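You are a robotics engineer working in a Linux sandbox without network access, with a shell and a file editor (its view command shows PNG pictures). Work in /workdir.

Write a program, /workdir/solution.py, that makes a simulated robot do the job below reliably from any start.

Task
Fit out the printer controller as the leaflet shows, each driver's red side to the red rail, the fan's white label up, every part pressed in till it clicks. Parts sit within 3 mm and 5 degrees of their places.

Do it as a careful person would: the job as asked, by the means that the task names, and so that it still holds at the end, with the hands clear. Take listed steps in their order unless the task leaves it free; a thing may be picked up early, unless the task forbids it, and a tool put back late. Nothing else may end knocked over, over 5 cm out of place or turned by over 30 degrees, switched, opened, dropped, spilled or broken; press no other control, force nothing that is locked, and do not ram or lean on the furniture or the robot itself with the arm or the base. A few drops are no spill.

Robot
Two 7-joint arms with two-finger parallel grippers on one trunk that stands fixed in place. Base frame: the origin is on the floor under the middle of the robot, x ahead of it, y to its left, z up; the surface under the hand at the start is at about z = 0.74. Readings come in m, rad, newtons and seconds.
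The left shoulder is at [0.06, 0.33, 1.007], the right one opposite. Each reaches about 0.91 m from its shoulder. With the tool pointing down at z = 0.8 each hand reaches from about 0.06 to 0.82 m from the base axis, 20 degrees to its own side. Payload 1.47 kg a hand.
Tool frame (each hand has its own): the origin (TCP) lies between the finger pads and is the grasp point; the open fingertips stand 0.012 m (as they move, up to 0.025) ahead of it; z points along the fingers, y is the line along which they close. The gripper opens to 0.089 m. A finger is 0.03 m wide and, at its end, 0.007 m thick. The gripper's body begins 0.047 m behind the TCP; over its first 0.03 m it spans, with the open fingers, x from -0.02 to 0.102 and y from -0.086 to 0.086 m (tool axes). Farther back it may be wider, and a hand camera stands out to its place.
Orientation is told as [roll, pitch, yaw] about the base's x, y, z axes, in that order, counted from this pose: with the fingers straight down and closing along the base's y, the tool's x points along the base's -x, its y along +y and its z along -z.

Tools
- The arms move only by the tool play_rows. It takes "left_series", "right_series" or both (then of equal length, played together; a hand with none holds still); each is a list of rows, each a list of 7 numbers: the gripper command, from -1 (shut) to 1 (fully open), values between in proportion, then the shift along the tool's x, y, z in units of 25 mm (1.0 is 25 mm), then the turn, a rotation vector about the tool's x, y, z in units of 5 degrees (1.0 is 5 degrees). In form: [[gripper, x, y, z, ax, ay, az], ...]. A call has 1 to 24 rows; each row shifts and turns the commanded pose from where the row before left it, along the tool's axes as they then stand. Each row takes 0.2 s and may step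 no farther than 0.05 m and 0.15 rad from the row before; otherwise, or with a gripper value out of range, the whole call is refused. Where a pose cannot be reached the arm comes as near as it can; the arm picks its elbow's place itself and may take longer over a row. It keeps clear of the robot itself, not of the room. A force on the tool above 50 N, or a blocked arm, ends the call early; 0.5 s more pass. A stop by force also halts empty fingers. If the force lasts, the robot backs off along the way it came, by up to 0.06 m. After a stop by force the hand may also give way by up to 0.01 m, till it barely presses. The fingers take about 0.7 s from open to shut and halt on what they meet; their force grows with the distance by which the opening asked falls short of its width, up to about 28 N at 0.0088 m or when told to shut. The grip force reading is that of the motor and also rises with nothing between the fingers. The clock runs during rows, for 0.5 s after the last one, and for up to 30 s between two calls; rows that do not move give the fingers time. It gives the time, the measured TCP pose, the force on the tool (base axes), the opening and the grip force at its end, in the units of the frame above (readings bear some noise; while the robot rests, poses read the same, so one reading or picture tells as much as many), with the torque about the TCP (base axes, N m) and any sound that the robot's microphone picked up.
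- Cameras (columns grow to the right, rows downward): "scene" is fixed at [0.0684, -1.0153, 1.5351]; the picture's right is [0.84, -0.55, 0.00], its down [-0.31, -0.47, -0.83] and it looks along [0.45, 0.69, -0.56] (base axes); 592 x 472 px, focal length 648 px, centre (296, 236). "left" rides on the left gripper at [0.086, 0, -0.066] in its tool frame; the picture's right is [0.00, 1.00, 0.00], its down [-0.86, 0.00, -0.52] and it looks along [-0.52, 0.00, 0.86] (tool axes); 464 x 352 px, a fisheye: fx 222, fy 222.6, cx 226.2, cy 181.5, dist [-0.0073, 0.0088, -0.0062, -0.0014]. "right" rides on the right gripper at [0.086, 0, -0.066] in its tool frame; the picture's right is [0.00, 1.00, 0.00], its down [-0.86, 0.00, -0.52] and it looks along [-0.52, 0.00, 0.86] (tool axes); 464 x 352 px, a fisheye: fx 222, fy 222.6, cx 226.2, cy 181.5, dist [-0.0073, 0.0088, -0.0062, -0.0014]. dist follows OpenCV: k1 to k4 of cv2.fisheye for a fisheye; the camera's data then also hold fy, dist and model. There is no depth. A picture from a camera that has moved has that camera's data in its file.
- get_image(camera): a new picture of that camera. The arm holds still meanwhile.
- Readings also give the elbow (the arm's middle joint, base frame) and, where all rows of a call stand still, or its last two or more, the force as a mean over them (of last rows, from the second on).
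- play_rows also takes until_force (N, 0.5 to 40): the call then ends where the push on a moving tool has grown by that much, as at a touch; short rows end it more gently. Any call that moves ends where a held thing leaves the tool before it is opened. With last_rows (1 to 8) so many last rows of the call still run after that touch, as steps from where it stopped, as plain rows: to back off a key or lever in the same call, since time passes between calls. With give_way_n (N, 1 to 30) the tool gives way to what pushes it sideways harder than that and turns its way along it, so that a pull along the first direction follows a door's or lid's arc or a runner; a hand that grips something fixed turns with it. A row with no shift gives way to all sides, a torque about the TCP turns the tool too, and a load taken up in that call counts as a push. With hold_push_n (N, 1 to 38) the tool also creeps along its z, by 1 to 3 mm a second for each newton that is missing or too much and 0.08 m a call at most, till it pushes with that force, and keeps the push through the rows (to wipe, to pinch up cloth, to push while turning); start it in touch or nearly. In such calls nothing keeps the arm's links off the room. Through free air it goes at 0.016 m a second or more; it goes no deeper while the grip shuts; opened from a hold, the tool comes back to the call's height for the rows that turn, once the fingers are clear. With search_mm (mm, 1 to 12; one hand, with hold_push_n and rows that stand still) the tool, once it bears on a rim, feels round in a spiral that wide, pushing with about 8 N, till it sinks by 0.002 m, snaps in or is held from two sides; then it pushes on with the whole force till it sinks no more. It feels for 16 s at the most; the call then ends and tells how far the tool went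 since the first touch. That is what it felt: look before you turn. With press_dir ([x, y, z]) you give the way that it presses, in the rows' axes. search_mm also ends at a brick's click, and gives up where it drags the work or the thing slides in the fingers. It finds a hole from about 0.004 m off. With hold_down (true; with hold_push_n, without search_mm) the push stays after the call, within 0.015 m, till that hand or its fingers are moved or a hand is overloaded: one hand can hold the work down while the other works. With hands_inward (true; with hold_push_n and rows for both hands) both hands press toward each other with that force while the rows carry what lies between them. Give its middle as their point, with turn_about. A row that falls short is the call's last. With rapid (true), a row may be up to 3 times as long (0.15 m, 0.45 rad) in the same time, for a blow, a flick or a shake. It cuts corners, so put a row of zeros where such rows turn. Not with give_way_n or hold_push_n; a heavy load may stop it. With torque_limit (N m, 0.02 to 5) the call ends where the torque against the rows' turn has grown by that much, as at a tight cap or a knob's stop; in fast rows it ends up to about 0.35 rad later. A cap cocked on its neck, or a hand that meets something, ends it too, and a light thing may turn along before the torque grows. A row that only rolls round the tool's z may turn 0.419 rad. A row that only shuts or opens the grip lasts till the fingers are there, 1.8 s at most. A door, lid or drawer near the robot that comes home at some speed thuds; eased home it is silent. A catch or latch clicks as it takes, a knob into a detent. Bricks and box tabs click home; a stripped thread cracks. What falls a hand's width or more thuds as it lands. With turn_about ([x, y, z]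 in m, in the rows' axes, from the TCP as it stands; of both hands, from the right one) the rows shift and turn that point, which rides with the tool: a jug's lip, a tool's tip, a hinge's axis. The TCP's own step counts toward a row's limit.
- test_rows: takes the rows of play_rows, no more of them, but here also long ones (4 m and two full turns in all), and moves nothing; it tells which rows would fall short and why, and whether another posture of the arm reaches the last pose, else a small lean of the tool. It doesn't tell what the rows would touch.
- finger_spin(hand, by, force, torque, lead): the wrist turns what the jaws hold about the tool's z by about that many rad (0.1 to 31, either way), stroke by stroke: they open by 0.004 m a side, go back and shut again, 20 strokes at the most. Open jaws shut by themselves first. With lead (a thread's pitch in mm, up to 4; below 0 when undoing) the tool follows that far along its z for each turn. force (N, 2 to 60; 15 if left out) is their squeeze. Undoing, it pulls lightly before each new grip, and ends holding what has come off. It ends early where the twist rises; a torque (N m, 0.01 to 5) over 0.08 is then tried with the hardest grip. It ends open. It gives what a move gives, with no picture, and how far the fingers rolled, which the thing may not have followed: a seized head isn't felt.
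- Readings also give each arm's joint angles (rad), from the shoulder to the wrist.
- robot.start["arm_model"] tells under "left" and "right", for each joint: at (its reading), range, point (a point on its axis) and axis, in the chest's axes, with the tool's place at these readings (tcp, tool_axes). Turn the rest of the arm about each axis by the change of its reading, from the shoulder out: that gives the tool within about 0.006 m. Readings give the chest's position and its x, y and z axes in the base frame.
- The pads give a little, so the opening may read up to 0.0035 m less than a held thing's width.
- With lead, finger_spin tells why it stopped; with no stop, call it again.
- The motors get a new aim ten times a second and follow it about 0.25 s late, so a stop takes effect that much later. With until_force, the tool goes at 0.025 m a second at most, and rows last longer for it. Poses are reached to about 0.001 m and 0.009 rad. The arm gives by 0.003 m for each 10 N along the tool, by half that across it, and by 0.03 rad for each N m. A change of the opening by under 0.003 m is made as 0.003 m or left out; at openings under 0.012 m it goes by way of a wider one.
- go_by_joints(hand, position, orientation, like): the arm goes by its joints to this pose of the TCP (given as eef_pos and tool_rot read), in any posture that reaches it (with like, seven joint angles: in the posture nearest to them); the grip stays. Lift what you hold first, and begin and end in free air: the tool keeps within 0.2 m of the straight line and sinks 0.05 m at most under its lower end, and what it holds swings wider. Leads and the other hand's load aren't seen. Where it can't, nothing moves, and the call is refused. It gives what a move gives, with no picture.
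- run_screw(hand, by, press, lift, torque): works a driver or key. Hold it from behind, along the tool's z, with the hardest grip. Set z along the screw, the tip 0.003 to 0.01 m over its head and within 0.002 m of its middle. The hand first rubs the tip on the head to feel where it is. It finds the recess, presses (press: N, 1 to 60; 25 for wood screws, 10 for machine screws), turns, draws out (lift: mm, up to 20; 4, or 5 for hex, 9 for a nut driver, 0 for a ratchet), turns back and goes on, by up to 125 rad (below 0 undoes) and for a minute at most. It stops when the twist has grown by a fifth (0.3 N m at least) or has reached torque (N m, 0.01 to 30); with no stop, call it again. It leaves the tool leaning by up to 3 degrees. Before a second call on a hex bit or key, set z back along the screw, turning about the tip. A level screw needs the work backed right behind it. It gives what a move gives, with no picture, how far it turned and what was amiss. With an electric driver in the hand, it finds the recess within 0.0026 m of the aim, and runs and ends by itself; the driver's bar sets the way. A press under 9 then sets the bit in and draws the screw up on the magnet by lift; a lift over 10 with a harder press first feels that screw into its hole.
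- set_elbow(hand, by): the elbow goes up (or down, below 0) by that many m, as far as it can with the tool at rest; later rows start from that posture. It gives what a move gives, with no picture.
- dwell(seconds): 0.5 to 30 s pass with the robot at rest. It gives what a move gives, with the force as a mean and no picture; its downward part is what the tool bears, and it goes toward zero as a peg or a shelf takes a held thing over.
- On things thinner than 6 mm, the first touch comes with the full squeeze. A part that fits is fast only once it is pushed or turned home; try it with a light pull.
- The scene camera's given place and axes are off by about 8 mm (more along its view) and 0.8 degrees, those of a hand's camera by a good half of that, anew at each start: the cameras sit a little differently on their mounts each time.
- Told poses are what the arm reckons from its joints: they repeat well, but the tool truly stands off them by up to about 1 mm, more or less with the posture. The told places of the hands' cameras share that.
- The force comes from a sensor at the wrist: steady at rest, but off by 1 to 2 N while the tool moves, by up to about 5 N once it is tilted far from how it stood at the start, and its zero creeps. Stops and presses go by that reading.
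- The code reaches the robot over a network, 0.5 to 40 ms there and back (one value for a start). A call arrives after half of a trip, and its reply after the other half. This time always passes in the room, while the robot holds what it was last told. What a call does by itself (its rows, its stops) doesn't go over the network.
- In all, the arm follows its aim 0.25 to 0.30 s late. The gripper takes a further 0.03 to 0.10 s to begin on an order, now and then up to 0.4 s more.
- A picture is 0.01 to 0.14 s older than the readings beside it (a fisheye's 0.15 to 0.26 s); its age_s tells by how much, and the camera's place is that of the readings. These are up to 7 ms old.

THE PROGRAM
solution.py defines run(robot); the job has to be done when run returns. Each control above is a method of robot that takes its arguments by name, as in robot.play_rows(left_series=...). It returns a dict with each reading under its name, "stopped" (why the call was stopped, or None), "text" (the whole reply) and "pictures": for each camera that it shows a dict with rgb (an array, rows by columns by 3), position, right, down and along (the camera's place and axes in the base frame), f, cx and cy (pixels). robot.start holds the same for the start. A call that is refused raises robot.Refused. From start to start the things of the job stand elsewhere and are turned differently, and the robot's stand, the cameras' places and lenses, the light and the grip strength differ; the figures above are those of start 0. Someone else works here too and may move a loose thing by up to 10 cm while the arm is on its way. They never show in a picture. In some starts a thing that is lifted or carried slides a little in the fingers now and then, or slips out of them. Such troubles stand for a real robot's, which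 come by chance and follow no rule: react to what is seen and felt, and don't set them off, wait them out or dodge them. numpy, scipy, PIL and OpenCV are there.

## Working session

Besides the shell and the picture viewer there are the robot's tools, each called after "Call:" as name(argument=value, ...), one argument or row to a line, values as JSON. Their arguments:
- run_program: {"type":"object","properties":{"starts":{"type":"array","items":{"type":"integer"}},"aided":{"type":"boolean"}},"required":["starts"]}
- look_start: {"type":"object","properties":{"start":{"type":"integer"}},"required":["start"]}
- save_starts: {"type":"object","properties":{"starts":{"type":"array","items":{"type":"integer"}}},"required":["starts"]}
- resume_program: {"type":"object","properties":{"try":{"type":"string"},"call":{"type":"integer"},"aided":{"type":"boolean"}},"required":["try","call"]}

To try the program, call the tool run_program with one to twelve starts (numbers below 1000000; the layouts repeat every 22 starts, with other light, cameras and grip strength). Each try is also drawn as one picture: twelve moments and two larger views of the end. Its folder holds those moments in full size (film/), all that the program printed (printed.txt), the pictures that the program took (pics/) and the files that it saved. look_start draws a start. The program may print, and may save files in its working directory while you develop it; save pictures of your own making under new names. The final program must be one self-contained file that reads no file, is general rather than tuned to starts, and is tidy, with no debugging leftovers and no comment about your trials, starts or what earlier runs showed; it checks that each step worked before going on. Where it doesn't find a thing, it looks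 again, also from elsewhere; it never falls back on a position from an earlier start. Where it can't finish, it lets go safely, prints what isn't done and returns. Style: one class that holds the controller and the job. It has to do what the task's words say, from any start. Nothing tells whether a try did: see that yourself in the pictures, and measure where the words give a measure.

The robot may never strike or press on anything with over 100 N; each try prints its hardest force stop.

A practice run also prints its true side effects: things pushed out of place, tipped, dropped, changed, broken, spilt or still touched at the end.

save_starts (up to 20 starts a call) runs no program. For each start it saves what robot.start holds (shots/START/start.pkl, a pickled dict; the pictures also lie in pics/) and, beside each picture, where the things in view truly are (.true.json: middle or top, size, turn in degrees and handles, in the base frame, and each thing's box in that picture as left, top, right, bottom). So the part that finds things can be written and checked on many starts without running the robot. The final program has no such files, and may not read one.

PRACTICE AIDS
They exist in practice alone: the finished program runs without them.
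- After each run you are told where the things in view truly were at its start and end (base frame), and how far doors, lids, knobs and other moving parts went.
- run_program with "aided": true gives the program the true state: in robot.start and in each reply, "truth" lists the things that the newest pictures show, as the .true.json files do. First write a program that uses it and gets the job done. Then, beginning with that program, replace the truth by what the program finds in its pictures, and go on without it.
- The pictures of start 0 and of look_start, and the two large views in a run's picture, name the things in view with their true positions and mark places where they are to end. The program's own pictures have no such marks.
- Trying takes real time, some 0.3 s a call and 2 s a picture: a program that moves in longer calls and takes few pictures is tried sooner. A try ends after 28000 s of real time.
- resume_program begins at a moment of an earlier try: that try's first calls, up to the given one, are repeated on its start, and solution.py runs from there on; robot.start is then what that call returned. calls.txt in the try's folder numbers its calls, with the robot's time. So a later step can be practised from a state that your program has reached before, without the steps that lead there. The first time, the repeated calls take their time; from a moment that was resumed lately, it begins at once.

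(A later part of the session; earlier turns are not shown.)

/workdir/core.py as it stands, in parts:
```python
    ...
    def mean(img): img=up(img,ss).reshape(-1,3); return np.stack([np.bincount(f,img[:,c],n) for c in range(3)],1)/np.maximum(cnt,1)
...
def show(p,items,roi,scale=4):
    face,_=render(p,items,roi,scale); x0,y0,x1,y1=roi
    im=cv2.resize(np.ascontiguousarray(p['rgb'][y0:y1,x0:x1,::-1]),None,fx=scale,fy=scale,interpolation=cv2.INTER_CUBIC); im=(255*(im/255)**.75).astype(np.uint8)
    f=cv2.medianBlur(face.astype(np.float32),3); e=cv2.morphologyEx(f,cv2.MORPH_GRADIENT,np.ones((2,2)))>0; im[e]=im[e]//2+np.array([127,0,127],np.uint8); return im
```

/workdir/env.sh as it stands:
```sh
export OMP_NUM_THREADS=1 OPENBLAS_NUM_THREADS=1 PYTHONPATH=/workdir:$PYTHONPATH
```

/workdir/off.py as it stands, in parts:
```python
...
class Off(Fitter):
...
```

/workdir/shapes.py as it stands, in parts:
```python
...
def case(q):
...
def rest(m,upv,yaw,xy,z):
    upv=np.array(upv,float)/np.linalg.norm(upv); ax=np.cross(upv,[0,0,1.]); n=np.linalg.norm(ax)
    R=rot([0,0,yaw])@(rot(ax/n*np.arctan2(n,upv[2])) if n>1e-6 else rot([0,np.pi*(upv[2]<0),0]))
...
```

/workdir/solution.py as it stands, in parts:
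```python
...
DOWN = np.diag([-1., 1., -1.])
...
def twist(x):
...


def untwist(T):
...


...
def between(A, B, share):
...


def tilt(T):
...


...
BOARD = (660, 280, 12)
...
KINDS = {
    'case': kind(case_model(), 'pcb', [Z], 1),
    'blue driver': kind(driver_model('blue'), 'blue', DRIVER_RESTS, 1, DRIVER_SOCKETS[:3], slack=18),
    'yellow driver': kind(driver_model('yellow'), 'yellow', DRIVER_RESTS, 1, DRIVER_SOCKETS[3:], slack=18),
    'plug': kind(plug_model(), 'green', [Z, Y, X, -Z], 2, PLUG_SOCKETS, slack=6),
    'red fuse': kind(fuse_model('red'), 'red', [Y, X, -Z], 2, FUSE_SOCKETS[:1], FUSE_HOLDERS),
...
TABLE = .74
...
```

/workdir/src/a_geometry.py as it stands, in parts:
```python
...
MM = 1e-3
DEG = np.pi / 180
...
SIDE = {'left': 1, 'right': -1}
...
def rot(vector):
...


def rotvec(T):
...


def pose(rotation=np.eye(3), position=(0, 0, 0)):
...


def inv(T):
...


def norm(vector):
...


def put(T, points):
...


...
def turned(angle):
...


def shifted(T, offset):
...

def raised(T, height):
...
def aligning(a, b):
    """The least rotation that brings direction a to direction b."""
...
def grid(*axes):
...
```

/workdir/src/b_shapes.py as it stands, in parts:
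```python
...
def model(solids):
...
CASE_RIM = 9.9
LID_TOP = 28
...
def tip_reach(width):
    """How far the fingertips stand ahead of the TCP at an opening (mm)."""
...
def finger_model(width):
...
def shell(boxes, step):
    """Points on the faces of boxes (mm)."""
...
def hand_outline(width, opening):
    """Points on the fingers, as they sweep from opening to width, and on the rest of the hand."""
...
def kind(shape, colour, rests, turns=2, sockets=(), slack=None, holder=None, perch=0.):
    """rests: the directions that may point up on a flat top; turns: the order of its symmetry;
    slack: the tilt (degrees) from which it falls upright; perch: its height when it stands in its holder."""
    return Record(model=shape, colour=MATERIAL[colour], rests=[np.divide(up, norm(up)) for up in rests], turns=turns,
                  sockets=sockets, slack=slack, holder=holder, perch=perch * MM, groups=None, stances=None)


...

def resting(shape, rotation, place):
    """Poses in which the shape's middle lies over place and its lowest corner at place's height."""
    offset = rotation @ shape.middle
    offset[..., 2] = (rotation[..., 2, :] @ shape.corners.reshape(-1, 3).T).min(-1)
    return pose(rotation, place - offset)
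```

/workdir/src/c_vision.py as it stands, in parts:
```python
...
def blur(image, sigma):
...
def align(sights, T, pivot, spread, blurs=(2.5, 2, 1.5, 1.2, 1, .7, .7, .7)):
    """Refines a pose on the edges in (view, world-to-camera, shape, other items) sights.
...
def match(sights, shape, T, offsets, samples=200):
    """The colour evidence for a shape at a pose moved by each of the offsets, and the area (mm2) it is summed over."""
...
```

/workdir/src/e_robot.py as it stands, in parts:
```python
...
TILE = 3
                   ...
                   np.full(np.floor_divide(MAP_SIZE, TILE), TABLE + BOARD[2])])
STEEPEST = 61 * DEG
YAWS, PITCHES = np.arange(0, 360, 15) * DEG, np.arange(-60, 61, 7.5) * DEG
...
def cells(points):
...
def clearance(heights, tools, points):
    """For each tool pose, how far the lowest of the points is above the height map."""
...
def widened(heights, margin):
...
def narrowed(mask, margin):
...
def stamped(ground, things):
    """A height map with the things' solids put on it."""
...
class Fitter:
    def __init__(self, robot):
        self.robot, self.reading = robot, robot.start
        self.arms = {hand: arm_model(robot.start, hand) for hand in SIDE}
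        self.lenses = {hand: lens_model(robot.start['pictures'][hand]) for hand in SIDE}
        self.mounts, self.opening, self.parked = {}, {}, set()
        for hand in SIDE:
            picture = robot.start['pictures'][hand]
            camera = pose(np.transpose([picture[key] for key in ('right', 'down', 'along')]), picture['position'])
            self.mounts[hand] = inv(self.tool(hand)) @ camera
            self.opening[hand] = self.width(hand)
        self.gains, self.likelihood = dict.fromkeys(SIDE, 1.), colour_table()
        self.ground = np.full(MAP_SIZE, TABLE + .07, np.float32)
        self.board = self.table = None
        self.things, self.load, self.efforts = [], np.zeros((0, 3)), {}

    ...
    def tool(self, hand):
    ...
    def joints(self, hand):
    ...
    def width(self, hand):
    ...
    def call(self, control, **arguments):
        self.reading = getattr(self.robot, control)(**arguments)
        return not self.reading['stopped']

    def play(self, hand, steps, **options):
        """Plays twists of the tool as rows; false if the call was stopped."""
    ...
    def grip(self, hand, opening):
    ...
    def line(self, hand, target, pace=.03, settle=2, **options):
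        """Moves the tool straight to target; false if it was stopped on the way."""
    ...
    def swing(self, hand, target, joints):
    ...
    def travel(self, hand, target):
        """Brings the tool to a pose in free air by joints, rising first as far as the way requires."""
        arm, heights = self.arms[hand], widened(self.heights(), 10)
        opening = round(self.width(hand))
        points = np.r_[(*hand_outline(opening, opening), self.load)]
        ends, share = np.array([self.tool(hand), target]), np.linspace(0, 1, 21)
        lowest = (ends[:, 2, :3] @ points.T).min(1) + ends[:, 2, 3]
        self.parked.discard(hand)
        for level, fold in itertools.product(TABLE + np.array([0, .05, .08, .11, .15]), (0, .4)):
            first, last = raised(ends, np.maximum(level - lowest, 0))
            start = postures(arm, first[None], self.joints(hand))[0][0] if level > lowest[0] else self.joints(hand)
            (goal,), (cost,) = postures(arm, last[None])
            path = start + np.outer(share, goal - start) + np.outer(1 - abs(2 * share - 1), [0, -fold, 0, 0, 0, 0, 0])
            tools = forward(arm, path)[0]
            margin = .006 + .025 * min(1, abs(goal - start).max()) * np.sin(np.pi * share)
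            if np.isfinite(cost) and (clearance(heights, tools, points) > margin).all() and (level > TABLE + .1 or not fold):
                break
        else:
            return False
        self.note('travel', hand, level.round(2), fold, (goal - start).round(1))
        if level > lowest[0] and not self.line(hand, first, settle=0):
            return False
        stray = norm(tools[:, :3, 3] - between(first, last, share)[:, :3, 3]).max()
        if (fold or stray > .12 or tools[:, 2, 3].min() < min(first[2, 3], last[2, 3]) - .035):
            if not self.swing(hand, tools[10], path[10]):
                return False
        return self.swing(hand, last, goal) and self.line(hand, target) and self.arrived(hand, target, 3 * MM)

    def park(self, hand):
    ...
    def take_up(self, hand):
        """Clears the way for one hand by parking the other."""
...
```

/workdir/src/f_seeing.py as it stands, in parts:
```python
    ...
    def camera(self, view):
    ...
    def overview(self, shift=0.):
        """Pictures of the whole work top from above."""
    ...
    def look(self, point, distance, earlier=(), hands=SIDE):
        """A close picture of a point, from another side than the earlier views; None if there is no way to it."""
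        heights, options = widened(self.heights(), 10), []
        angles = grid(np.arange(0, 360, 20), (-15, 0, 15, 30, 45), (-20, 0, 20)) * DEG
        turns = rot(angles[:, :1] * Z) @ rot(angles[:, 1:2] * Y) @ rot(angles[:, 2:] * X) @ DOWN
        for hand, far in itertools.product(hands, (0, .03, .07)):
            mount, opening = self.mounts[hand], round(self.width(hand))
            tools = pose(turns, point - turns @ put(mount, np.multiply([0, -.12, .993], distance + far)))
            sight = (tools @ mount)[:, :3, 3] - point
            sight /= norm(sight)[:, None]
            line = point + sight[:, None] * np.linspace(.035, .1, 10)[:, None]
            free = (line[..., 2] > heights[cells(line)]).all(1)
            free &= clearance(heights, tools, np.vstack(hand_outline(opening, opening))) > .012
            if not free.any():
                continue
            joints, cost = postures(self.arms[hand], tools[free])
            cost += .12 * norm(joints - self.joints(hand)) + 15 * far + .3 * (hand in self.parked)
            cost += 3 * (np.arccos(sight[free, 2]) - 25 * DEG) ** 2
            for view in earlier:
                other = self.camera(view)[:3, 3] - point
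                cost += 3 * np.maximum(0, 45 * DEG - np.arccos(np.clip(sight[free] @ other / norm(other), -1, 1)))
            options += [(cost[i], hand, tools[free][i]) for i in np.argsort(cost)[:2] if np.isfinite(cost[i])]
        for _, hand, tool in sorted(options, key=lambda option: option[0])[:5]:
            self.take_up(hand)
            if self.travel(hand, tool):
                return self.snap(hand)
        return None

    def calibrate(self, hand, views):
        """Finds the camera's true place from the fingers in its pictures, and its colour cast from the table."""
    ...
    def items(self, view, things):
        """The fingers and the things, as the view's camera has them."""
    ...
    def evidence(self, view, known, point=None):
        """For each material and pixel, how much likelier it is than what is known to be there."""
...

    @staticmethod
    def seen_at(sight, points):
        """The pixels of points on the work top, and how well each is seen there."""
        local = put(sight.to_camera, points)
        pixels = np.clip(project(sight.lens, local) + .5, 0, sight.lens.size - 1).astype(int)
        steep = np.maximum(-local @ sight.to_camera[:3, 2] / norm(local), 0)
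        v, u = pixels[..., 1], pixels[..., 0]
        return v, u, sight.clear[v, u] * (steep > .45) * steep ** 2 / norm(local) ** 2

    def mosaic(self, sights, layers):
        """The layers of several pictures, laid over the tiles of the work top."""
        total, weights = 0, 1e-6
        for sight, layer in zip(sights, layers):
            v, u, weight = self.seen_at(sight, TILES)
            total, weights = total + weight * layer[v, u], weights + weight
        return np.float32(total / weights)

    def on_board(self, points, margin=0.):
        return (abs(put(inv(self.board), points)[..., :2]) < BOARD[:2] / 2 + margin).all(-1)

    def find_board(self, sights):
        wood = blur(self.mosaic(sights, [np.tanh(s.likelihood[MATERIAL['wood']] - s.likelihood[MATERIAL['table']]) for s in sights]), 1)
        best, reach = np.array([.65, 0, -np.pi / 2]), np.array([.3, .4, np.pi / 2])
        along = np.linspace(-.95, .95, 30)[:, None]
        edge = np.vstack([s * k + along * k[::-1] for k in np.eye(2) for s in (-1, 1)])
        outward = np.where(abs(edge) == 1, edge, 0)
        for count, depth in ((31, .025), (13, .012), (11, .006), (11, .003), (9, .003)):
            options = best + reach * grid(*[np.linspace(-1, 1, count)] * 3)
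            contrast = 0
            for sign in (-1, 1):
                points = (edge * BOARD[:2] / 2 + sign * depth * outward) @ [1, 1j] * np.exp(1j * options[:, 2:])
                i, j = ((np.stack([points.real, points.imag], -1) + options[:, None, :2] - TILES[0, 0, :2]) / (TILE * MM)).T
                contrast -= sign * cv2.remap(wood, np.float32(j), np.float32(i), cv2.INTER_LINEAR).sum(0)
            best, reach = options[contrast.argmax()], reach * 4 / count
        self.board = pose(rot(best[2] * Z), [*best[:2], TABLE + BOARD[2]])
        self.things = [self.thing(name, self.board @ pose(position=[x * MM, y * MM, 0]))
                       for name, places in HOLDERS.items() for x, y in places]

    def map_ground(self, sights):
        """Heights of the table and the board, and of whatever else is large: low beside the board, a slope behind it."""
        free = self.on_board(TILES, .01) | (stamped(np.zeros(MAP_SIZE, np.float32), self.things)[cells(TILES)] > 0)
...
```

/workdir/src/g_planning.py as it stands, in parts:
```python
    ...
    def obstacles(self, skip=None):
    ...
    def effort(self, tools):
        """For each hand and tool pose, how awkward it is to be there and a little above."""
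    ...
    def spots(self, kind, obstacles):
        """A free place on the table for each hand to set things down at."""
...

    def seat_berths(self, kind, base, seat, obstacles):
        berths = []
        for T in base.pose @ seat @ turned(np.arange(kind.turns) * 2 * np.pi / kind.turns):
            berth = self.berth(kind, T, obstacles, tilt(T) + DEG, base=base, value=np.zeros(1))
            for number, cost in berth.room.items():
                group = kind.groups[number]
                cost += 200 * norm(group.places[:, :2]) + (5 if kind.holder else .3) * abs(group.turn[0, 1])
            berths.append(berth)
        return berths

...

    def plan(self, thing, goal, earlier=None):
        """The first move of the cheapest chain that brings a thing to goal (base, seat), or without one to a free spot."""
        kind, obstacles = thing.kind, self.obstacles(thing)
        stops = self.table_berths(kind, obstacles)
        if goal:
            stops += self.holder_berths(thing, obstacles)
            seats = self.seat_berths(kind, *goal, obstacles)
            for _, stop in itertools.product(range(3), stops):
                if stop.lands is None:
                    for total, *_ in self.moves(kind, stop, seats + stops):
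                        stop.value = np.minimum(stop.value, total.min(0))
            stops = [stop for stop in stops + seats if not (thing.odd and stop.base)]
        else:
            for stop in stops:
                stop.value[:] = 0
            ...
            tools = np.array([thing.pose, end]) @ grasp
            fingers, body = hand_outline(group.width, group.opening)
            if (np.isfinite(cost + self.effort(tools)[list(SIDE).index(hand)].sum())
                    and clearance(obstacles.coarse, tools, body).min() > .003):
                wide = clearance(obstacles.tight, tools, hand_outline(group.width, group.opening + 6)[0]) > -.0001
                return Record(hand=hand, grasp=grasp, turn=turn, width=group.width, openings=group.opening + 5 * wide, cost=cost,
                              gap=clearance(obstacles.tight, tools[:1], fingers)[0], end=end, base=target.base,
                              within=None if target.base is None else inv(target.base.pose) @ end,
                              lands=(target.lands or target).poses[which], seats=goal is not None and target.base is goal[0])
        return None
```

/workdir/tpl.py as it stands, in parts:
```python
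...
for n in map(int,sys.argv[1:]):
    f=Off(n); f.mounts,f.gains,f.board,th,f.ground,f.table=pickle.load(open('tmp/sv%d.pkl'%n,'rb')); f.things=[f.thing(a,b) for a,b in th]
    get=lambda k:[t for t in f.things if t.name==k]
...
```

```bash
cd /workdir && . ./env.sh && python - <<'E'
s=open('src/f_seeing.py').read()
a=s.index("    @staticmethod\n    def thing(")
s=s[:a]+'''    @staticmethod
    def thing(name, T, **facts):
        return Record(**{'name': name, 'kind': KINDS[name], 'pose': T, 'views': [], 'sureness': 1., 'odd': False,
                         'inspected': False, 'seat': None, 'failures': [], **facts})

    def named(self, name):
        return [t for t in self.things if t.name == name]

    def others(self, *things):
        return [t for t in self.things if all(t is not other for other in things)]

    def middle(self, thing):
        return put(thing.pose, thing.kind.model.middle)

    def heights(self, skip=None):
        return stamped(self.ground, self.others(skip, self.held))

    def place(self, thing, T):
        """Records a thing's pose, and that of all that is seated in it."""
        thing.pose = T
        for part in self.things:
            if part.seat and part.seat[0] is thing:
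                self.place(part, T @ part.seat[1])

    def refine(self, thing, views, spread, axes=np.eye(3), **options):
        middle = self.middle(thing)
        near = [t for t in self.others(thing) if norm(self.middle(t) - middle) < .03 + norm(t.kind.model.size + thing.kind.model.size) / 2]
        sights = [(view, inv(self.camera(view)), thing.kind.model, self.items(view, near)) for view in views]
        return align(sights, thing.pose, pose(axes, middle), spread, **options)

    def candidates(self, name, point, sights, radius, tumbled):
        """The best place within radius of a point for each turn of a thing: at rest, or also tumbled anyhow."""
        kind, steps = KINDS[name], np.linspace(-radius, radius, 13)
        places = np.r_[point[:2], TABLE] + grid(steps, steps, [0, BOARD[2]])
        places = places[np.where(places[:, 2] > TABLE, self.on_board(places, .005), ~self.on_board(places, -.005))]
        floor = np.median(self.heights()[cells(places)])
        if floor > places[:, 2].max() + .003:
            places = np.r_[places, places * [1, 1, 0] + floor * Z]
        spot, options = places.mean(0), []
        for up in kind.rests:
            yaws = np.arange(0, 360 / kind.turns ** abs(up[2]), 5 if kind.large else 12) * DEG
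            options += [(T, places - spot, False) for T in resting(kind.model, rot(np.outer(yaws, Z)) @ aligning(up, Z), spot)]
        if tumbled and not kind.large:
            offsets = grid(steps[2:-2], steps[2:-2], np.arange(places[:, 2].min(), places[:, 2].max() + .01, .003) - spot[2])
            turns = Rotation.random(1600 // kind.turns, random_state=0).as_matrix()
            options += [(T, offsets, True) for T in resting(kind.model, turns, spot)]
        for holder in self.named(kind.holder):
            if norm(holder.pose[:2, 3] - point[:2]) < radius + .01:
                options.append((raised(holder.pose, kind.perch), grid(*[np.linspace(-.003, .003, 7)] * 2, [0]), False))
        for T, offsets, odd in options:
            scores = match(sights, kind.model, T, offsets)[0]
            yield self.thing(name, shifted(T, offsets[scores.argmax()]), score=scores.max(), odd=odd)

    def identify(self, names, point, views, radius=.012, tumbled=False):
        """The thing of one of these names that the views show near a point, or None."""
        sights = [self.evidence(view, self.things, point) for view in views]
        weights = np.array([self.seen_at(sight, point)[2] for sight in sights])
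        best = [i for i in np.argsort(-weights)[:3] if weights[i] > 0]
        if not best:
            return None
        views, sights = [views[i] for i in best], [sights[i] for i in best]
        found = sorted((t for name in names for t in self.candidates(name, point, sights, radius, tumbled)), key=lambda t: -t.score)
        finalists = []
        for t in found:
            rivals = [other for other in finalists if other.odd == t.odd]
            if t.score > .6 * found[0].score and len(rivals) < 4 and not any(self.alike(t, other, 25 * DEG) for other in rivals):
                finalists.append(t)
        for t in finalists:
            t.pose = self.refine(t, views, FREE if t.odd or t.kind.large else RESTING)
            (t.score,), area = match(sights, t.kind.model, t.pose, np.zeros((1, 3)), 3000)
            t.sureness, t.views = t.score / area, views
        self.note('finalists', finalists)
        thing = max(finalists, key=lambda t: t.score * (.93 if t.odd else 1), default=None)
        return thing if thing and thing.sureness > .3 else None

    @staticmethod
    def alike(a, b, within):
        symmetric = turned(np.arange(a.kind.turns) * 2 * np.pi / a.kind.turns)
        return a.name == b.name and norm(rotvec(inv(b.pose) @ a.pose @ symmetric)).min() < within

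    def inspect(self, name, point):
        """Takes close pictures of a point from two sides, and adds what they show of this kind's colour to the known things."""
        kind, views = KINDS[name], []
        self.ghost = self.thing(name, pose(position=point))
        for _ in range(2):
            view = self.look(point, .21 if kind.large else .135, views)
            views += [view] if view else []
        thing = self.identify(same_colour(name), point, views, .03 if kind.large else .012, tumbled=True)
        if thing:
            thing.inspected = True
            self.things.append(thing)
        self.note('inspect', name, point, thing)
        return thing

    def shown(self, thing, view, nudges):
        """The nudge at which a view shows a thing best, how sure that is, and the area (mm2) of it in view."""
        sight = self.evidence(view, self.others(thing), self.middle(thing))
        scores, area = match([sight], thing.kind.model, thing.pose, nudges, 1000)
        return nudges[scores.argmax()], scores.max() / area, area

    def track(self, thing, view):
        """Brings a thing's pose up to date with a new view; false if it isn't where it was."""
        nudge, sureness, area = self.shown(thing, view, grid(*[np.linspace(-.004, .004, 9)] * 2, [0]))
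        before = thing.pose
        if area > .15 * thing.kind.model.size[:2].prod() / MM ** 2:
            if sureness < .4 * thing.sureness:
                self.note('track lost', thing, sureness, area)
                return False
            if norm(nudge) > .002 or thing.kind.large:
                thing.pose, thing.views = shifted(thing.pose, nudge * (norm(nudge) > .002)), []
            thing.views = thing.views[-2:] + [view]
            if len(thing.views) > 1:
                thing.pose = self.refine(thing, thing.views, FREE if thing.odd else RESTING)
            self.place(thing, self.refine(thing, [view], (4, 4, 2, 1, 1, 4) if thing.kind.large else (3, 3, .2, .2, .2, 10)))
        self.note('track', thing, before, sureness, area)
        return True

    def search(self, name, views, closely=False):
        """Adds to the known things those of this kind's colour that are missing and that the views show."""
        kind, names = KINDS[name], same_colour(name)
        count = sum(max(1, len(KINDS[other].sockets)) - len(self.named(other)) for other in names)
        if count <= 0:
            return
        size = kind.model.size[:2].min()
        sights = [self.evidence(view, self.things) for view in views]
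        layers = [np.maximum(s.evidence[kind.colour], 0) * (s.likelihood[kind.colour] > s.likelihood.max(0) - 1) for s in sights]
        heat = blur(self.mosaic(sights, layers), max(size, .02) / 3 / (TILE * MM))
        heat *= (put(inv(self.board), TILES)[..., 1] < BOARD[1] / 2 + .04) & self.on_board(TILES, .35 if closely else .2)
        if not kind.large:
            heat *= narrowed(np.uint8(self.table), 2)
        for holder in self.named(kind.holder):
            heat[norm(TILES - holder.pose[:3, 3]) < .003] += .3 * (name == 'wifi module')
        found = []
        for _ in range(count + 2):
            point = TILES.reshape(-1, 3)[heat.argmax()]
            if heat.max() < (.04 if closely else .15) or closely and len(found) == count:
                break
            heat[norm(TILES - point) < max(.018, .8 * size)] = 0
            thing = self.inspect(name, point + .008 * Z) if closely else self.identify(names, point, views, max(.012, .3 * size))
            if thing:
                found.append(thing)
                self.things = self.others(thing) + [thing]
        self.things = self.others(*sorted(found, key=lambda t: -t.score)[count:])

    def restock(self, views, names):
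        for closely, name in itertools.product((False, True), names):
            self.search(name, views, closely)

    def survey(self):
        """Calibrates the cameras and finds the board, the free table and all parts; false if there is no case."""
        views = self.overview()
        for hand in SIDE:
            self.calibrate(hand, [view for view in views if view.hand == hand])
        sights = [self.evidence(view, []) for view in views]
        self.find_board(sights)
        self.search('case', views)
        self.search('lid', views)
        self.map_ground(sights)
        self.restock(views, [name for name in KINDS if 'holder' not in name])
        self.note('survey')

    def find(self, name):
        """A loose thing of this name, freshly inspected. Searches the top anew if none is where it was."""
        for shift in (0, .04, -.04, None):
            while loose := [t for t in self.named(name) if not t.seat]:
                thing = min(loose, key=lambda t: (len(t.failures), not t.inspected, -self.elbow_room(t)))
                if thing.inspected:
                    return thing
                self.recheck(thing)
            if shift is not None:
                self.things = [t for t in self.things if t.inspected or t.name not in same_colour(name)]
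                self.restock(self.overview(shift), [name])
        return None

    def recheck(self, thing):
        """Replaces a known thing by what a close look at its place shows."""
        self.unseen = thing
        self.things = self.others(thing)
        found = self.inspect(thing.name, self.middle(thing))
        self.unseen = None
        if found:
            found.failures = thing.failures
            for part in self.things:
                if part.seat and part.seat[0] is thing:
                    part.seat = (found, part.seat[1])
            self.place(found, found.pose)
        return found

    def elbow_room(self, thing):
        return min(norm(put(t.pose, t.kind.model.corners) - self.middle(thing)).min() for t in self.others(thing))

    def note(self, *words):
        pass

'''
s=s.replace("        self.ghost = self.thing(name, pose(position=point))\n","")
open('src/f_seeing.py','w').write(s)
E
```

```text
(no output)
```

```bash
cd /workdir && . ./env.sh && python - <<'E'
s=open('src/f_seeing.py').read()
a=s.index("    def inspect("); b=s.index("    def shown(")
s=s[:a]+'''    def inspect(self, name, point, old=None):
        """Takes close pictures of a point from two sides. What they show of this kind's colour replaces the old thing."""
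        kind, views = KINDS[name], []
        for _ in range(2):
            view = self.look(point, .21 if kind.large else .135, views)
            views += [view] if view else []
        parts = [t for t in self.things if t.seat and t.seat[0] is old]
        self.things = self.others(old)
        thing = self.identify(same_colour(name), point, views, .03 if kind.large else .012, tumbled=True)
        if thing:
            thing.inspected, thing.failures = True, old.failures if old else []
            self.things.append(thing)
        self.note('inspect', name, point, thing)
        return thing

'''.replace("        parts = [t for t in self.things if t.seat and t.seat[0] is old]\n","")+s[b:]
a=s.index("    def recheck("); b=s.index("    def elbow_room(")
s=s[:a]+s[b:]
s=s.replace("                self.recheck(thing)\n","                self.inspect(name, self.middle(thing), thing)\n")
s=s.replace("""        thing.pose = T
        for part in self.things:
            if part.seat and part.seat[0] is thing:
                self.place(part, T @ part.seat[1])
""","""        thing.pose = T
        for part in self.things:
            if part.seat and part.seat.base == thing.name:
                self.place(part, T @ part.seat.pose)
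""")
s=s.replace("""            self.things.append(thing)
        self.note('inspect'""","""            self.things.append(thing)
            self.place(thing, thing.pose)
        self.note('inspect'""")
s=s.replace("heights, options = widened(self.heights(), 10), []","heights, airspace, options = widened(self.heights(), 3), self.airspace(), []")
s=s.replace("free &= clearance(heights, tools, np.vstack(hand_outline(opening, opening))) > .012","free &= clearance(airspace, tools, np.vstack(hand_outline(opening, opening))) > .007")
s=s.replace("""    def place(self, thing, T):""","""    def airspace(self):
        \"\"\"The heights to keep above on the way, with room for things that haven't been seen.\"\"\"
        return np.maximum(widened(self.heights(), 10), TABLE + (.036 if self.named('lid') else .06))

    def place(self, thing, T):""")
s=s.replace('''"""Calibrates the cameras and finds the board, the free table and all parts; false if there is no case."""''','''"""Calibrates the cameras and finds the board, the free table and the parts."""''')
open('src/f_seeing.py','w').write(s)
s=open('src/e_robot.py').read()
s=s.replace("arm, heights = self.arms[hand], widened(self.heights(), 10)","arm, heights = self.arms[hand], self.airspace()")
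s=s.replace("self.board = self.table = None","self.board = self.table = self.held = None\n        self.clicked = False")
s=s.replace("""        return not self.reading['stopped']""","""        self.clicked |= 'snap' in str(self.reading.get('heard'))
        return not self.reading['stopped']""")
s=s.replace("TABLE + np.array([0, .05, .08, .11, .15])","TABLE + np.array([0, .05, .07, .09, .12, .15])")
open('src/e_robot.py','w').write(s)
s=open('src/b_shapes.py').read()
s=s.replace("perch=perch * MM, groups=None, stances=None)","perch=perch * MM, large=shape.size[0] > .1,\n                  hull=shell([np.transpose([shape.middle - shape.size / 2, shape.middle + shape.size / 2]) / MM], 12),\n                  groups=None, stances=None)")
s=s.replace("def resting(",'''def same_colour(name):
    return [other for other in KINDS if KINDS[other].colour == KINDS[name].colour]


def resting(''')
open('src/b_shapes.py','w').write(s)
s=open('src/g_planning.py').read()
s=s.replace("""    def seat_berths(self, kind, base, seat, obstacles):
        berths = []
        for T in base.pose @ seat @ turned""","""    def seat_berths(self, kind, seat, obstacles):
        berths, (base,) = [], self.named(seat.base)
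        for T in base.pose @ seat.pose @ turned""")
s=s.replace("def plan(self, thing, goal, earlier=None):","def plan(self, thing, seat, earlier=None):").replace("brings a thing to goal (base, seat), or","brings a thing to its seat, or").replace("        if goal:\n","        if seat:\n").replace("self.seat_berths(kind, *goal, obstacles)","self.seat_berths(kind, seat, obstacles)")
s=s.replace("seats=goal is not None and target.base is goal[0])","seat=seat if target.base and target.base.kind.large else None)")
open('src/g_planning.py','w').write(s)
E
cat > src/h_handling.py <<'E'
    # ------------------------------------------------------------ handling

    def hover(self, hand, target, least=.025):
        """Travels to a pose right above target, clear of everything."""
        opening = round(self.width(hand))
        lack = .008 - clearance(widened(self.heights(), 10), target[None], np.r_[(*hand_outline(opening, opening), self.load)])[0]
        return self.travel(hand, raised(target, max(least, lack)))

    def lower(self, hand, target, beyond=0., force=4):
        """Feels its way straight down to target and a little beyond; returns how far above target it ended."""
        height = self.tool(hand)[2, 3] - target[2, 3]
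        if self.line(hand, raised(target, height)) and self.line(hand, raised(target, .011), .005, until_force=5):
            self.line(hand, raised(target, -beyond), .002, until_force=force)
        self.note('lower', hand, target)
        return self.tool(hand)[2, 3] - target[2, 3]

    def rise(self, hand, height):
        """Goes up by the joints, which also ends what push is left."""
        target = raised(self.tool(hand), height)
        return self.swing(hand, target, self.joints(hand)) or self.line(hand, target)

    def holds(self, hand, width):
        return self.width(hand) > max(width - 2.5, 1)

    def release(self, hand, opening):
        self.grip(hand, opening)
        self.held, self.load = None, np.zeros((0, 3))
        self.rise(hand, .015)
        self.line(hand, raised(self.tool(hand), .025))

    def approach(self, thing, seat):
        """Plans a move and hovers over its grasp, until a picture from there bears the plan out."""
        earlier = None
        for _ in range(5):
            move = self.plan(thing, seat, earlier)
            self.note('plan', thing, move)
            if move is None:
                return None
            hand, target = move.hand, thing.pose @ move.grasp
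            if earlier and hand == earlier.hand and np.trace(move.turn @ earlier.turn.T) > 2.97:
                return move
            self.take_up(hand)
            self.grip(hand, move.openings[0])
            if not self.hover(hand, target):
                thing.failures.append((hand, move.turn))
                earlier = None
                continue
            view, earlier = self.snap(hand), move
            if not self.track(thing, view):
                thing.inspected = False
                return None
            for other in self.others(thing):
                if not other.seat and norm(put(other.pose, other.kind.hull) - self.middle(thing)).min() < .04:
                    other.inspected &= self.track(other, view)
        return None

    def take(self, thing, move):
        """Grips and lifts the thing; false, with the hand clear again, if it isn't held as planned."""
        hand, target = move.hand, thing.pose @ move.grasp
        self.grip(hand, move.openings[0])
        if self.lower(hand, target, .0015 * (move.gap < .0012), 3) < .002 + .002 * thing.odd:
            self.grip(hand, 0)
            self.note('gripped', hand, move)
            if abs(self.width(hand) - move.width) < 1.5 or thing.odd and self.holds(hand, 0):
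                error = untwist(inv(target) @ self.tool(hand))
                move.grasp, move.width = move.grasp @ twist(error * [1, 0, 1, 0, 1, 0]), self.width(hand)
                self.held, self.load = thing, put(inv(move.grasp), thing.kind.hull)
                self.line(hand, raised(self.tool(hand), .03), .01)
                if self.holds(hand, move.width):
                    return True
        thing.failures.append((hand, move.turn))
        self.release(hand, move.openings[0])
        return False

    def slide(self, thing, move, view):
        """How the held thing has moved between the pads, as a twist in the tool's axes."""
        axes = view.tool[:3, :3]
        thing.pose = expected = view.tool @ inv(move.grasp)
        nudge = self.shown(thing, view, grid([0], [0], np.linspace(-.008, .008, 17)) @ axes.T)[0]
        thing.pose = shifted(expected, nudge * (norm(nudge) > .0015))
        thing.pose = self.refine(thing, [view], (1, .3, 3, .3, 5, .3), axes)
        frame = pose(axes, put(expected, thing.kind.model.middle))
        return untwist(inv(frame) @ thing.pose @ inv(expected) @ frame)

    def set_down(self, thing, move, end, lands, beyond):
        """Lowers the held thing to a pose, lets go and looks how it came to rest."""
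        hand = move.hand
        left = self.lower(hand, end @ move.grasp, beyond, 3)
        self.release(hand, move.openings[1])
        thing.pose, thing.views, thing.inspected = lands, [], False
        if left < .004:
            self.things = self.others(thing)
            found = self.identify([thing.name], self.middle(thing), [self.snap(hand)], .008)
            if found and self.alike(found, thing, 20 * DEG) and found.sureness > .6 * thing.sureness:
                thing.pose, thing.views, thing.inspected, thing.odd = found.pose, found.views, True, False
            self.things.append(thing)
            self.note('set down', thing, found, lands)

    def set_aside(self, thing, move):
        """Puts the held thing down as it is on a free spot, to be taken anew."""
        hand, index = move.hand, list(SIDE).index(move.hand)
        self.rise(hand, .03)
        spot = self.spots(thing.kind, self.obstacles())[index]
        ends = resting(thing.kind.model, rot(np.outer(YAWS, Z)) @ (self.tool(hand) @ inv(move.grasp))[:3, :3], spot)
        for end in ends[np.argsort(self.effort(ends @ move.grasp)[index])[:3]]:
            if self.hover(hand, end @ move.grasp):
                break
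        else:
            end = thing.pose = move.start
            self.hover(hand, end @ move.grasp)
        self.set_down(thing, move, end, end, .008)

    def press(self, hand):
        """Presses down harder and harder, giving way to the sides, till a click is heard."""
        for force in (10, 18, 27, 33, 38):
            if not self.clicked:
                self.play(hand, np.zeros((6, 6)), hold_push_n=force, give_way_n=1.5)
                self.note('press', hand, force)
        return self.clicked

    def deliver(self, thing, move):
        """Carries the held thing to where the move ends; false if it is still held, or lost."""
        hand, base = move.hand, move.base
        for _ in range(2):
            if not self.hover(hand, (base.pose @ move.within if base else move.end) @ move.grasp) or not self.holds(hand, move.width):
                return False
            if base is None:
                self.set_down(thing, move, move.end, move.lands, .003)
                return True
            view = self.snap(hand)
            slide = self.slide(thing, move, view)
            self.note('slide', thing, slide)
            if not self.track(base, view):
                base.inspected = False
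                return False
            if abs(slide[[0, 2, 4]] / [.0015, .003, 6 * DEG]).max() > 1:
                return False
            end = base.pose @ move.within
            if not move.seat:
                self.set_down(thing, move, end, end @ inv(move.end) @ move.lands, 0)
                return True
            self.clicked = False
            if self.lower(hand, end @ move.grasp, .002, 5) < .0105 and self.press(hand):
                self.release(hand, move.openings[1])
                thing.pose, thing.views = end, []
                return self.confirm(thing, move, self.snap(hand))
            self.rise(hand, .02)
        return False

    def confirm(self, thing, move, view):
        """Records the thing as seated if the view shows it in its place."""
        thing.seat = Record(base=move.seat.base, pose=move.within)
        thing.pose = move.base.pose @ move.within
        self.track(move.base, view)
        sureness = self.shown(thing, view, np.zeros((1, 3)))[1]
        self.note('confirm', thing, sureness, view)
        return True

    def transfer(self, thing, seat):
        """Makes one move with a thing, toward its seat or else out of the way; false if no move was found."""
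        move = self.approach(thing, seat)
        if move is None:
            return not thing.inspected
        move.start = thing.pose
        if not self.take(thing, move):
            thing.inspected = False
        elif not self.deliver(thing, move):
            if self.holds(move.hand, move.width):
                self.set_aside(thing, move)
            else:
                self.note('dropped', thing)
                self.release(move.hand, move.openings[0])
                self.things = self.others(thing)
        return True

    # ------------------------------------------------------------ the case

    def support(self, poses):
        """For poses of the case, the height of the top that would bear it under every socket; NaN if it would rock."""
        sockets = np.array([(x, y, 0, 1 / MM) for name in PARTS for x, y in KINDS[name].sockets]) * MM
        rim = np.c_[KINDS['case'].hull, np.ones(len(KINDS['case'].hull))]
        on = self.on_board(np.einsum('nab,mb->nma', poses[:, :3], sockets), -.01).all(1)
        off = ~self.on_board(np.einsum('nab,mb->nma', poses[:, :3], rim), .004).any(1)
        return np.where(on, TABLE + BOARD[2], np.where(off, TABLE, np.nan))

    def stretch(self, poses, name, socket):
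        """For poses of the case, how far an arm must reach to serve a socket, and the holder that goes with it."""
        points, reaches = poses[:, :2, :2] @ np.multiply(socket, MM) + poses[:, :2, 3], []
        for arm in self.arms.values():
            holder = min((norm(t.pose[:2, 3] - arm.points[0, :2]) for t in self.named(KINDS[name].holder)), default=0)
            reaches.append(np.maximum(norm(points - arm.points[0, :2]), holder))
        return np.min(reaches, 0)

    def settle_case(self, jobs):
        """Slides the case, if need be, to where it lies firmly and the next of the (name, socket) jobs is within reach."""
        for _ in range(10):
            case = self.find('case')
            if case is None:
                return False
            if np.isfinite(self.support(case.pose[None])[0]) and self.stretch(case.pose[None], *jobs[0])[0] < REACH:
                return True
            level = pose(aligning(case.pose[:3, 2], Z) @ case.pose[:3, :3], case.pose[:3, 3])
            shifts = grid(*[np.arange(-.2, .201, .008)] * 2, [0])
            ends = shifted(level, shifts)
            tops = np.array([self.support(shifted(ends, .008 * s * X)) for s in (-1, 1)]).T
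            cost = np.where(tops[:, 0] == tops[:, 1], norm(shifts), np.inf) + 3 * np.maximum(.43 - ends[:, 0, 3], 0)
            for number, job in enumerate(jobs):
                cost += np.maximum(self.stretch(ends, *job) - REACH + .015, 0) * (.5 if number else 30)
            hull = put(level, case.kind.hull)
            cost += np.where(self.table[tuple(np.floor_divide(cells(hull[::7] + shifts[:, None]), TILE))].all(1), 0, np.inf)
            blocking = []
            for t in self.others(case):
                if not t.seat:
                    way = put(t.pose, t.kind.hull)[:, None, None] - np.linspace(.1, 1, 10)[:, None, None] * shifts[np.isfinite(cost)]
                    hit = np.zeros(len(shifts), bool)
                    hit[np.isfinite(cost)] = (abs(put(inv(level), way)[..., :2]) < case.kind.model.size[:2] / 2 + .003).all(-1).any((0, 1))
                    cost[hit] += .12 if t.name in PARTS else np.inf
                    blocking.append((t, hit))
            best = cost.argmin()
            if not np.isfinite(cost[best]):
                return False
            blockers = [t for t, hit in blocking if hit[best]]
            self.note('case', shifts[best], blockers)
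            if not blockers:
                self.drag(case, raised(ends[best], tops[best, 0] - case.kind.hull[:, 2].min() - ends[best, 2, 3]))
            elif blockers[0].inspected:
                self.transfer(blockers[0], None)
            else:
                self.inspect(blockers[0].name, self.middle(blockers[0]), blockers[0])
        return False

    def drag(self, case, end):
        """Takes the case by a wall and slides it to a pose."""
        shift = (end - case.pose)[:3, 3]
        via = shifted(end, -shift * [1, 1, 0]) if end[2, 3] > TABLE + .016 else shifted(case.pose, shift * [1, 1, 0])
        path = np.vstack([between(a, b, np.linspace(0, 1, 6)) for a, b in ((case.pose, via), (via, end))])
        walls = [(x, s * 53.1, 0) for x in range(-56, 57, 8) for s in (-1, 1)] + [(s * 83.1, y, 90) for y in range(-24, 25, 8) for s in (-1, 1)]
        grasps = np.array([pose(rot((turn + flip) * DEG * Z) @ DOWN, np.array([x, y, 2.5 + tip_reach(2)]) * MM)
                           for x, y, turn in walls for flip in (0, 180)])
        fingers, body = hand_outline(10, 13)
        heights = widened(self.heights(), 1)
        around = widened(stamped(self.ground, [t for t in self.others(case) if not t.seat]), 4)
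        free = clearance(heights, case.pose @ grasps, np.r_[fingers[abs(fingers[:, 1]) > .0055], body]) > 0
        free &= np.min([clearance(around, T @ grasps, np.r_[fingers, body]) for T in path], 0) > 0
        grasps = grasps[free]
        arms = (case.pose @ grasps)[:, :3, 3] - case.pose[:3, 3]
        cost = np.maximum(self.effort(case.pose @ grasps), self.effort(end @ grasps))
        cost += 10 * abs(np.cross(arms, shift)[:, 2]) / norm(shift) + 6 * arms[:, 0] + 2 * norm(arms)
        case.inspected = False
        for index, number in np.transpose(np.unravel_index(np.argsort(cost, None)[:3], cost.shape)):
            hand, grasp = list(SIDE)[index], grasps[number]
            self.take_up(hand)
            self.grip(hand, 13)
            if self.hover(hand, case.pose @ grasp):
                if self.track(case, self.snap(hand)) and self.lower(hand, case.pose @ grasp) < .003:
                    self.grip(hand, 0)
                    for T in (via, end):
                        if self.holds(hand, 0):
                            self.line(hand, T @ grasp, .004, until_force=25)
                            self.note('drag', hand, T @ grasp)
                    self.place(case, self.tool(hand) @ inv(grasp))
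                self.release(hand, 13)
                return

    # ------------------------------------------------------------ the job

    def fit(self, name, socket, jobs):
        """Brings one part of this name into a socket; true once it has clicked and is seen in its place."""
        base, height = ('lid', LID_TOP) if name == 'fan' else ('case', CASE_RIM if name == 'lid' else .5)
        seat = Record(base=base, pose=pose(position=np.array([*socket, height]) * MM))
        seated = sum(bool(t.seat) for t in self.things)
        for _ in range(16):
            if name != 'fan' and not self.settle_case(jobs):
                return False
            thing = self.find(name)
            if thing is None:
                return False
            if not self.transfer(thing, seat):
                thing.failures.append((None, np.eye(3)))
                thing.inspected = False
                loose = [t for t in self.others(thing) if t.name in PARTS and not t.seat]
                nearest = min(loose, key=lambda t: norm(put(t.pose, t.kind.hull) - self.middle(thing)).min(), default=None)
                if nearest and norm(put(nearest.pose, nearest.kind.hull) - self.middle(thing)).min() < .04:
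                    nearest = self.inspect(nearest.name, self.middle(nearest), nearest)
                    if nearest:
                        self.transfer(nearest, None)
            if sum(bool(t.seat) for t in self.things) > seated:
                return True
        return False

    def run(self):
        self.survey()
        jobs = [(name, socket) for name in PARTS for socket in KINDS[name].sockets]
        while jobs and self.fit(*jobs[0], jobs):
            self.note('fitted', *jobs[0])
            jobs.pop(0)
        for hand in SIDE:
            self.park(hand)
        print('Not fitted: ' + ', '.join(name for name, _ in jobs) if jobs else 'All parts are fitted.')


def run(robot):
    Fitter(robot).run()
E
python - <<'E'
s=open('src/b_shapes.py').read()
s=s.replace("def same_colour(","PARTS = [name for name in KINDS if KINDS[name].sockets]\n\n\ndef same_colour(").replace("}\n\n\nPARTS","}\nPARTS")
open('src/b_shapes.py','w').write(s)
s=open('src/e_robot.py').read()
s=s.replace("STEEPEST = 61 * DEG","STEEPEST, REACH = 61 * DEG, .69")
open('src/e_robot.py','w').write(s)
s=open('src/f_seeing.py').read()
s=s.replace("[name for name in KINDS if 'holder' not in name]","['case'] + PARTS")
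open('src/f_seeing.py','w').write(s)
E
cat > src/dev_tail.py <<'E'


import pickle,time,traceback
np.set_printoptions(suppress=True,linewidth=200,precision=1)
def eul(T): return (Rotation.from_matrix(T[:3,:3]@DOWN).as_euler('ZYX')/DEG).round().astype(int)
class Dev(Fitter):
    def __init__(s,robot):
        super().__init__(robot); s.log=[]; s.n=0; s.tr=[]; s.ev=[]; s.p=[]
    def say(s,*a): print('[%d/%d]'%(s.n,len(s.log)),*a,flush=True)
    def err(s,t):
        c=[k for k in s.tr if 'size' in k and t.name.split()[-1].replace('module','wifi') in k['name'].replace('lid fan','fan')]
        if not c: return ''
        k=min(c,key=lambda k:norm(k['centre']-s.middle(t))); return 'TRUE%s t%d'%((s.middle(t)-k['centre'])*1e3,k['tilt'])
    def d(s,t): return 'None' if t is None else '%s%s@%s t%d s%.1f %s'%(t.name,'(odd)' if t.odd else '',(s.middle(t)*1e3).round().astype(int),tilt(t.pose)/DEG,t.sureness,s.err(t))
    def note(s,w,*a):
        mm=lambda T:untwist(T)/np.repeat([MM,DEG],3)
        if w=='travel': return
        elif w=='finalists': s.fin=' '.join('%s%d:t%d'%('o'*t.odd,t.score,tilt(t.pose)/DEG) for t in sorted(a[0],key=lambda t:-t.score))
        elif w=='inspect': s.say('inspect',a[0],'->',s.d(a[2]),'|',getattr(s,'fin',''))
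        elif w=='track': s.say('  track',s.d(a[0]),'moved',(s.middle(a[0])-put(a[1],a[0].kind.model.middle))*1e3,rotvec(a[0].pose@inv(a[1]))/DEG,'s%.1f a%d'%a[2:])
        elif w=='track lost': s.say('  TRACK LOST',s.d(a[0]),'s%.1f a%d'%a[1:])
        elif w=='survey': s.say('survey',*['\n     '+s.d(t) for t in s.things[6:]])
        elif w=='plan':
            t,m=a; s.say(' plan',t.name,'NONE' if m is None else '%s w%.0f %s>%s t%d gap%.1f %s c%.1f'%(m.hand,m.width,eul(t.pose@m.grasp),eul(m.end@m.grasp)[:2],tilt(m.end)/DEG,m.gap*1e3,'SEAT' if m.seat else 'holder' if m.base else (m.end[:2,3]*1e3).round(),m.cost))
        elif w in('lower','drag'): s.say(' ',w,(s.tool(a[0])-a[1])[:3,3]*1e3,rotvec(s.tool(a[0])@inv(a[1]))/DEG,'F',np.array(s.reading[a[0]+'_force']),'stop' if s.reading['stopped'] else '','w%.1f'%s.width(a[0])); s.goal=a[1]
        elif w=='press': s.say('  press',a[1],(s.tool(a[0])-s.goal)[:3,3]*1e3,rotvec(s.tool(a[0])@inv(s.goal))/DEG,'F',np.array(s.reading[a[0]+'_force']),'CLICK' if s.clicked else '')
        elif w=='gripped': s.say('  gripped %.1f want %.1f'%(s.width(a[0]),a[1].width))
        elif w=='set down': s.say('  set down',s.d(a[1]),'ok' if a[0].inspected else 'UNSURE',(s.middle(a[1])-put(a[2],a[0].kind.model.middle))*1e3 if a[1] else '',s.fin)
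        elif w=='slide': s.say('  slide',a[1]/np.repeat([MM,DEG],3),s.err(a[0]))
        elif w=='confirm': s.say('  confirm',s.d(a[0]),'s%.1f'%a[1])
        elif w=='case': s.say('case shift',a[0]*1e3,[t.name for t in a[1]])
        elif w=='dropped': s.say('DROPPED',a[0].name)
        else: s.say(w.upper(),*a)
        if w in('track','inspect','slide','confirm','set down','survey','plan','track lost'): s.ev.append((w,s.n,len(s.log),[(t.name,t.pose,t.odd,t.inspected,t.seat and (t.seat.base,t.seat.pose),t is s.held,t is a[0] if a else False) for t in s.things]))
    def call(s,control,**k):
        s.n+=1; ok=super().call(control,**k)
        if s.reading.get('heard') and s.reading['heard']!='snap': s.say('   HEARD',s.reading['heard'])
        if not ok and 'as much as was asked' not in s.reading['stopped']: s.say('   STOP',control,s.reading['stopped'][:150])
        return ok
    def travel(s,hand,target):
        ok=super().travel(hand,target)
        if not ok: s.say('   TRAVEL FAILED',hand,target[:3,3]*1e3,eul(target),'at',s.tool(hand)[:3,3]*1e3,eul(s.tool(hand)))
        return ok
    def snap(s,hand):
        r=s.robot.get_image(camera=hand); p=r['pictures'][hand]; s.n+=1
        s.log.append(dict(hand=hand,rgb=p['rgb'],tool=s.tool(hand),width=s.width(hand),tag=None,truth=r.get('truth')))
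        s.tr=(s.tr if len(s.log)<9 else [])+(r.get('truth') or [])
        return Record(hand=hand,lens=s.lenses[hand],image=p['rgb']*np.float32(s.gains[hand]/255),tool=s.tool(hand),fingers=finger_model(s.width(hand)))
def run(robot):
    f=Dev(robot)
    try: f.run()
    except Exception: traceback.print_exc(); print(traceback.format_exc())
    finally:
        print('calls',f.n,'pics',len(f.log),'cpu %.0f'%time.process_time(),'clock',f.reading['clock'])
        st={k:v for k,v in robot.start.items() if k!='text'}; pickle.dump(dict(start=st,log=f.log,ev=f.ev,state=(f.mounts,f.gains,f.board,f.ground.astype(np.float32),f.table)),open('log.pkl','wb'))
E
cat > build.sh <<'E'
#!/bin/bash
# build.sh [dev]
cat src/[a-z]_*.py > solution.py; [ "$1" = dev ] && cat src/dev_tail.py >> solution.py; python -m py_compile solution.py && wc -l solution.py
E
chmod +x build.sh; ./build.sh dev; python -m pyflakes solution.py 2>/dev/null | head
cat > tdry.py <<'E'
from off import *
# dry check of the case logic
for n in map(int,sys.argv[1:]):
    f=Off(n); f.mounts,f.gains,f.board,th,f.ground,f.table=pickle.load(open('tmp/sv%d.pkl'%n,'rb')); f.things=[f.thing(a,b,inspected=True) for a,b in th]
    jobs=[(name,s) for name in PARTS for s in KINDS[name].sockets]
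    f.note=lambda w,*a: print(' ',w,a[0],[t.name for t in a[1]]) if w=='case' else None
    f.take_up=lambda h:0; f.grip=lambda h,o:0
    def hov(h,T): print('   grasp',h,put(inv(f.named('case')[0].pose),T[:3,3])*1e3); return False
    f.hover=hov; od=f.drag
    def dr(c,e): od(c,e); c.pose=e; c.inspected=True
    f.drag=dr; f.transfer=lambda t,s: setattr(f,'things',f.others(t))
    print(n); t0=time.time()
    while len(jobs)>1:
        ok=f.settle_case(jobs)
        if not ok: print('  FAIL',jobs[0])
        k=f.named(jobs.pop(0)[0]); f.things=f.others(*k[:1])
    print('  %.1fs'%(time.time()-t0))
E
python tdry.py 110 111 112 113 116 118 120 121
```

```text
1570 solution.py
110
  case [0.1 0.  0. ] []
  0.4s
111
  case [-0.02  0.01  0.  ] []
   grasp left [-24.   -53.1   27.09]
   grasp left [-24.   -53.1   27.09]
   grasp left [-32.   -53.1   27.09]
  0.6s
112
  case [ 0.1  -0.02  0.  ] []
  0.4s
113
  case [ 0.1  -0.01  0.  ] []
  0.4s
116
  case [-0.07  0.02  0.  ] []
  0.3s
118
  case [-0.02  0.02  0.  ] []
   grasp right [-32.   -53.1   27.09]
   grasp right [-32.   -53.1   27.09]
   grasp left [-32.   -53.1   27.09]
  case [-0.13  0.    0.  ] []
   grasp right [ -0.   -53.1   27.09]
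   grasp right [ -0.   -53.1   27.09]
   grasp left [ -0.   -53.1   27.09]
  1.0s
120
  case [0.1 0.  0. ] []
  0.3s
121
  case [-0.02  0.01  0.  ] []
   grasp left [-16.   -53.1   27.09]
   grasp left [-16.   -53.1   27.09]
   grasp left [-24.   -53.1   27.09]
  case [-0.13  0.    0.  ] ['blue fuse', 'yellow driver']
  case [-0.13  0.    0.  ] ['yellow driver']
  case [-0.13  0.    0.  ] []
   grasp left [  0.   -53.1   27.09]
   grasp left [  0.   -53.1   27.09]
   grasp left [ -8.   -53.1   27.09]
  1.8s
```

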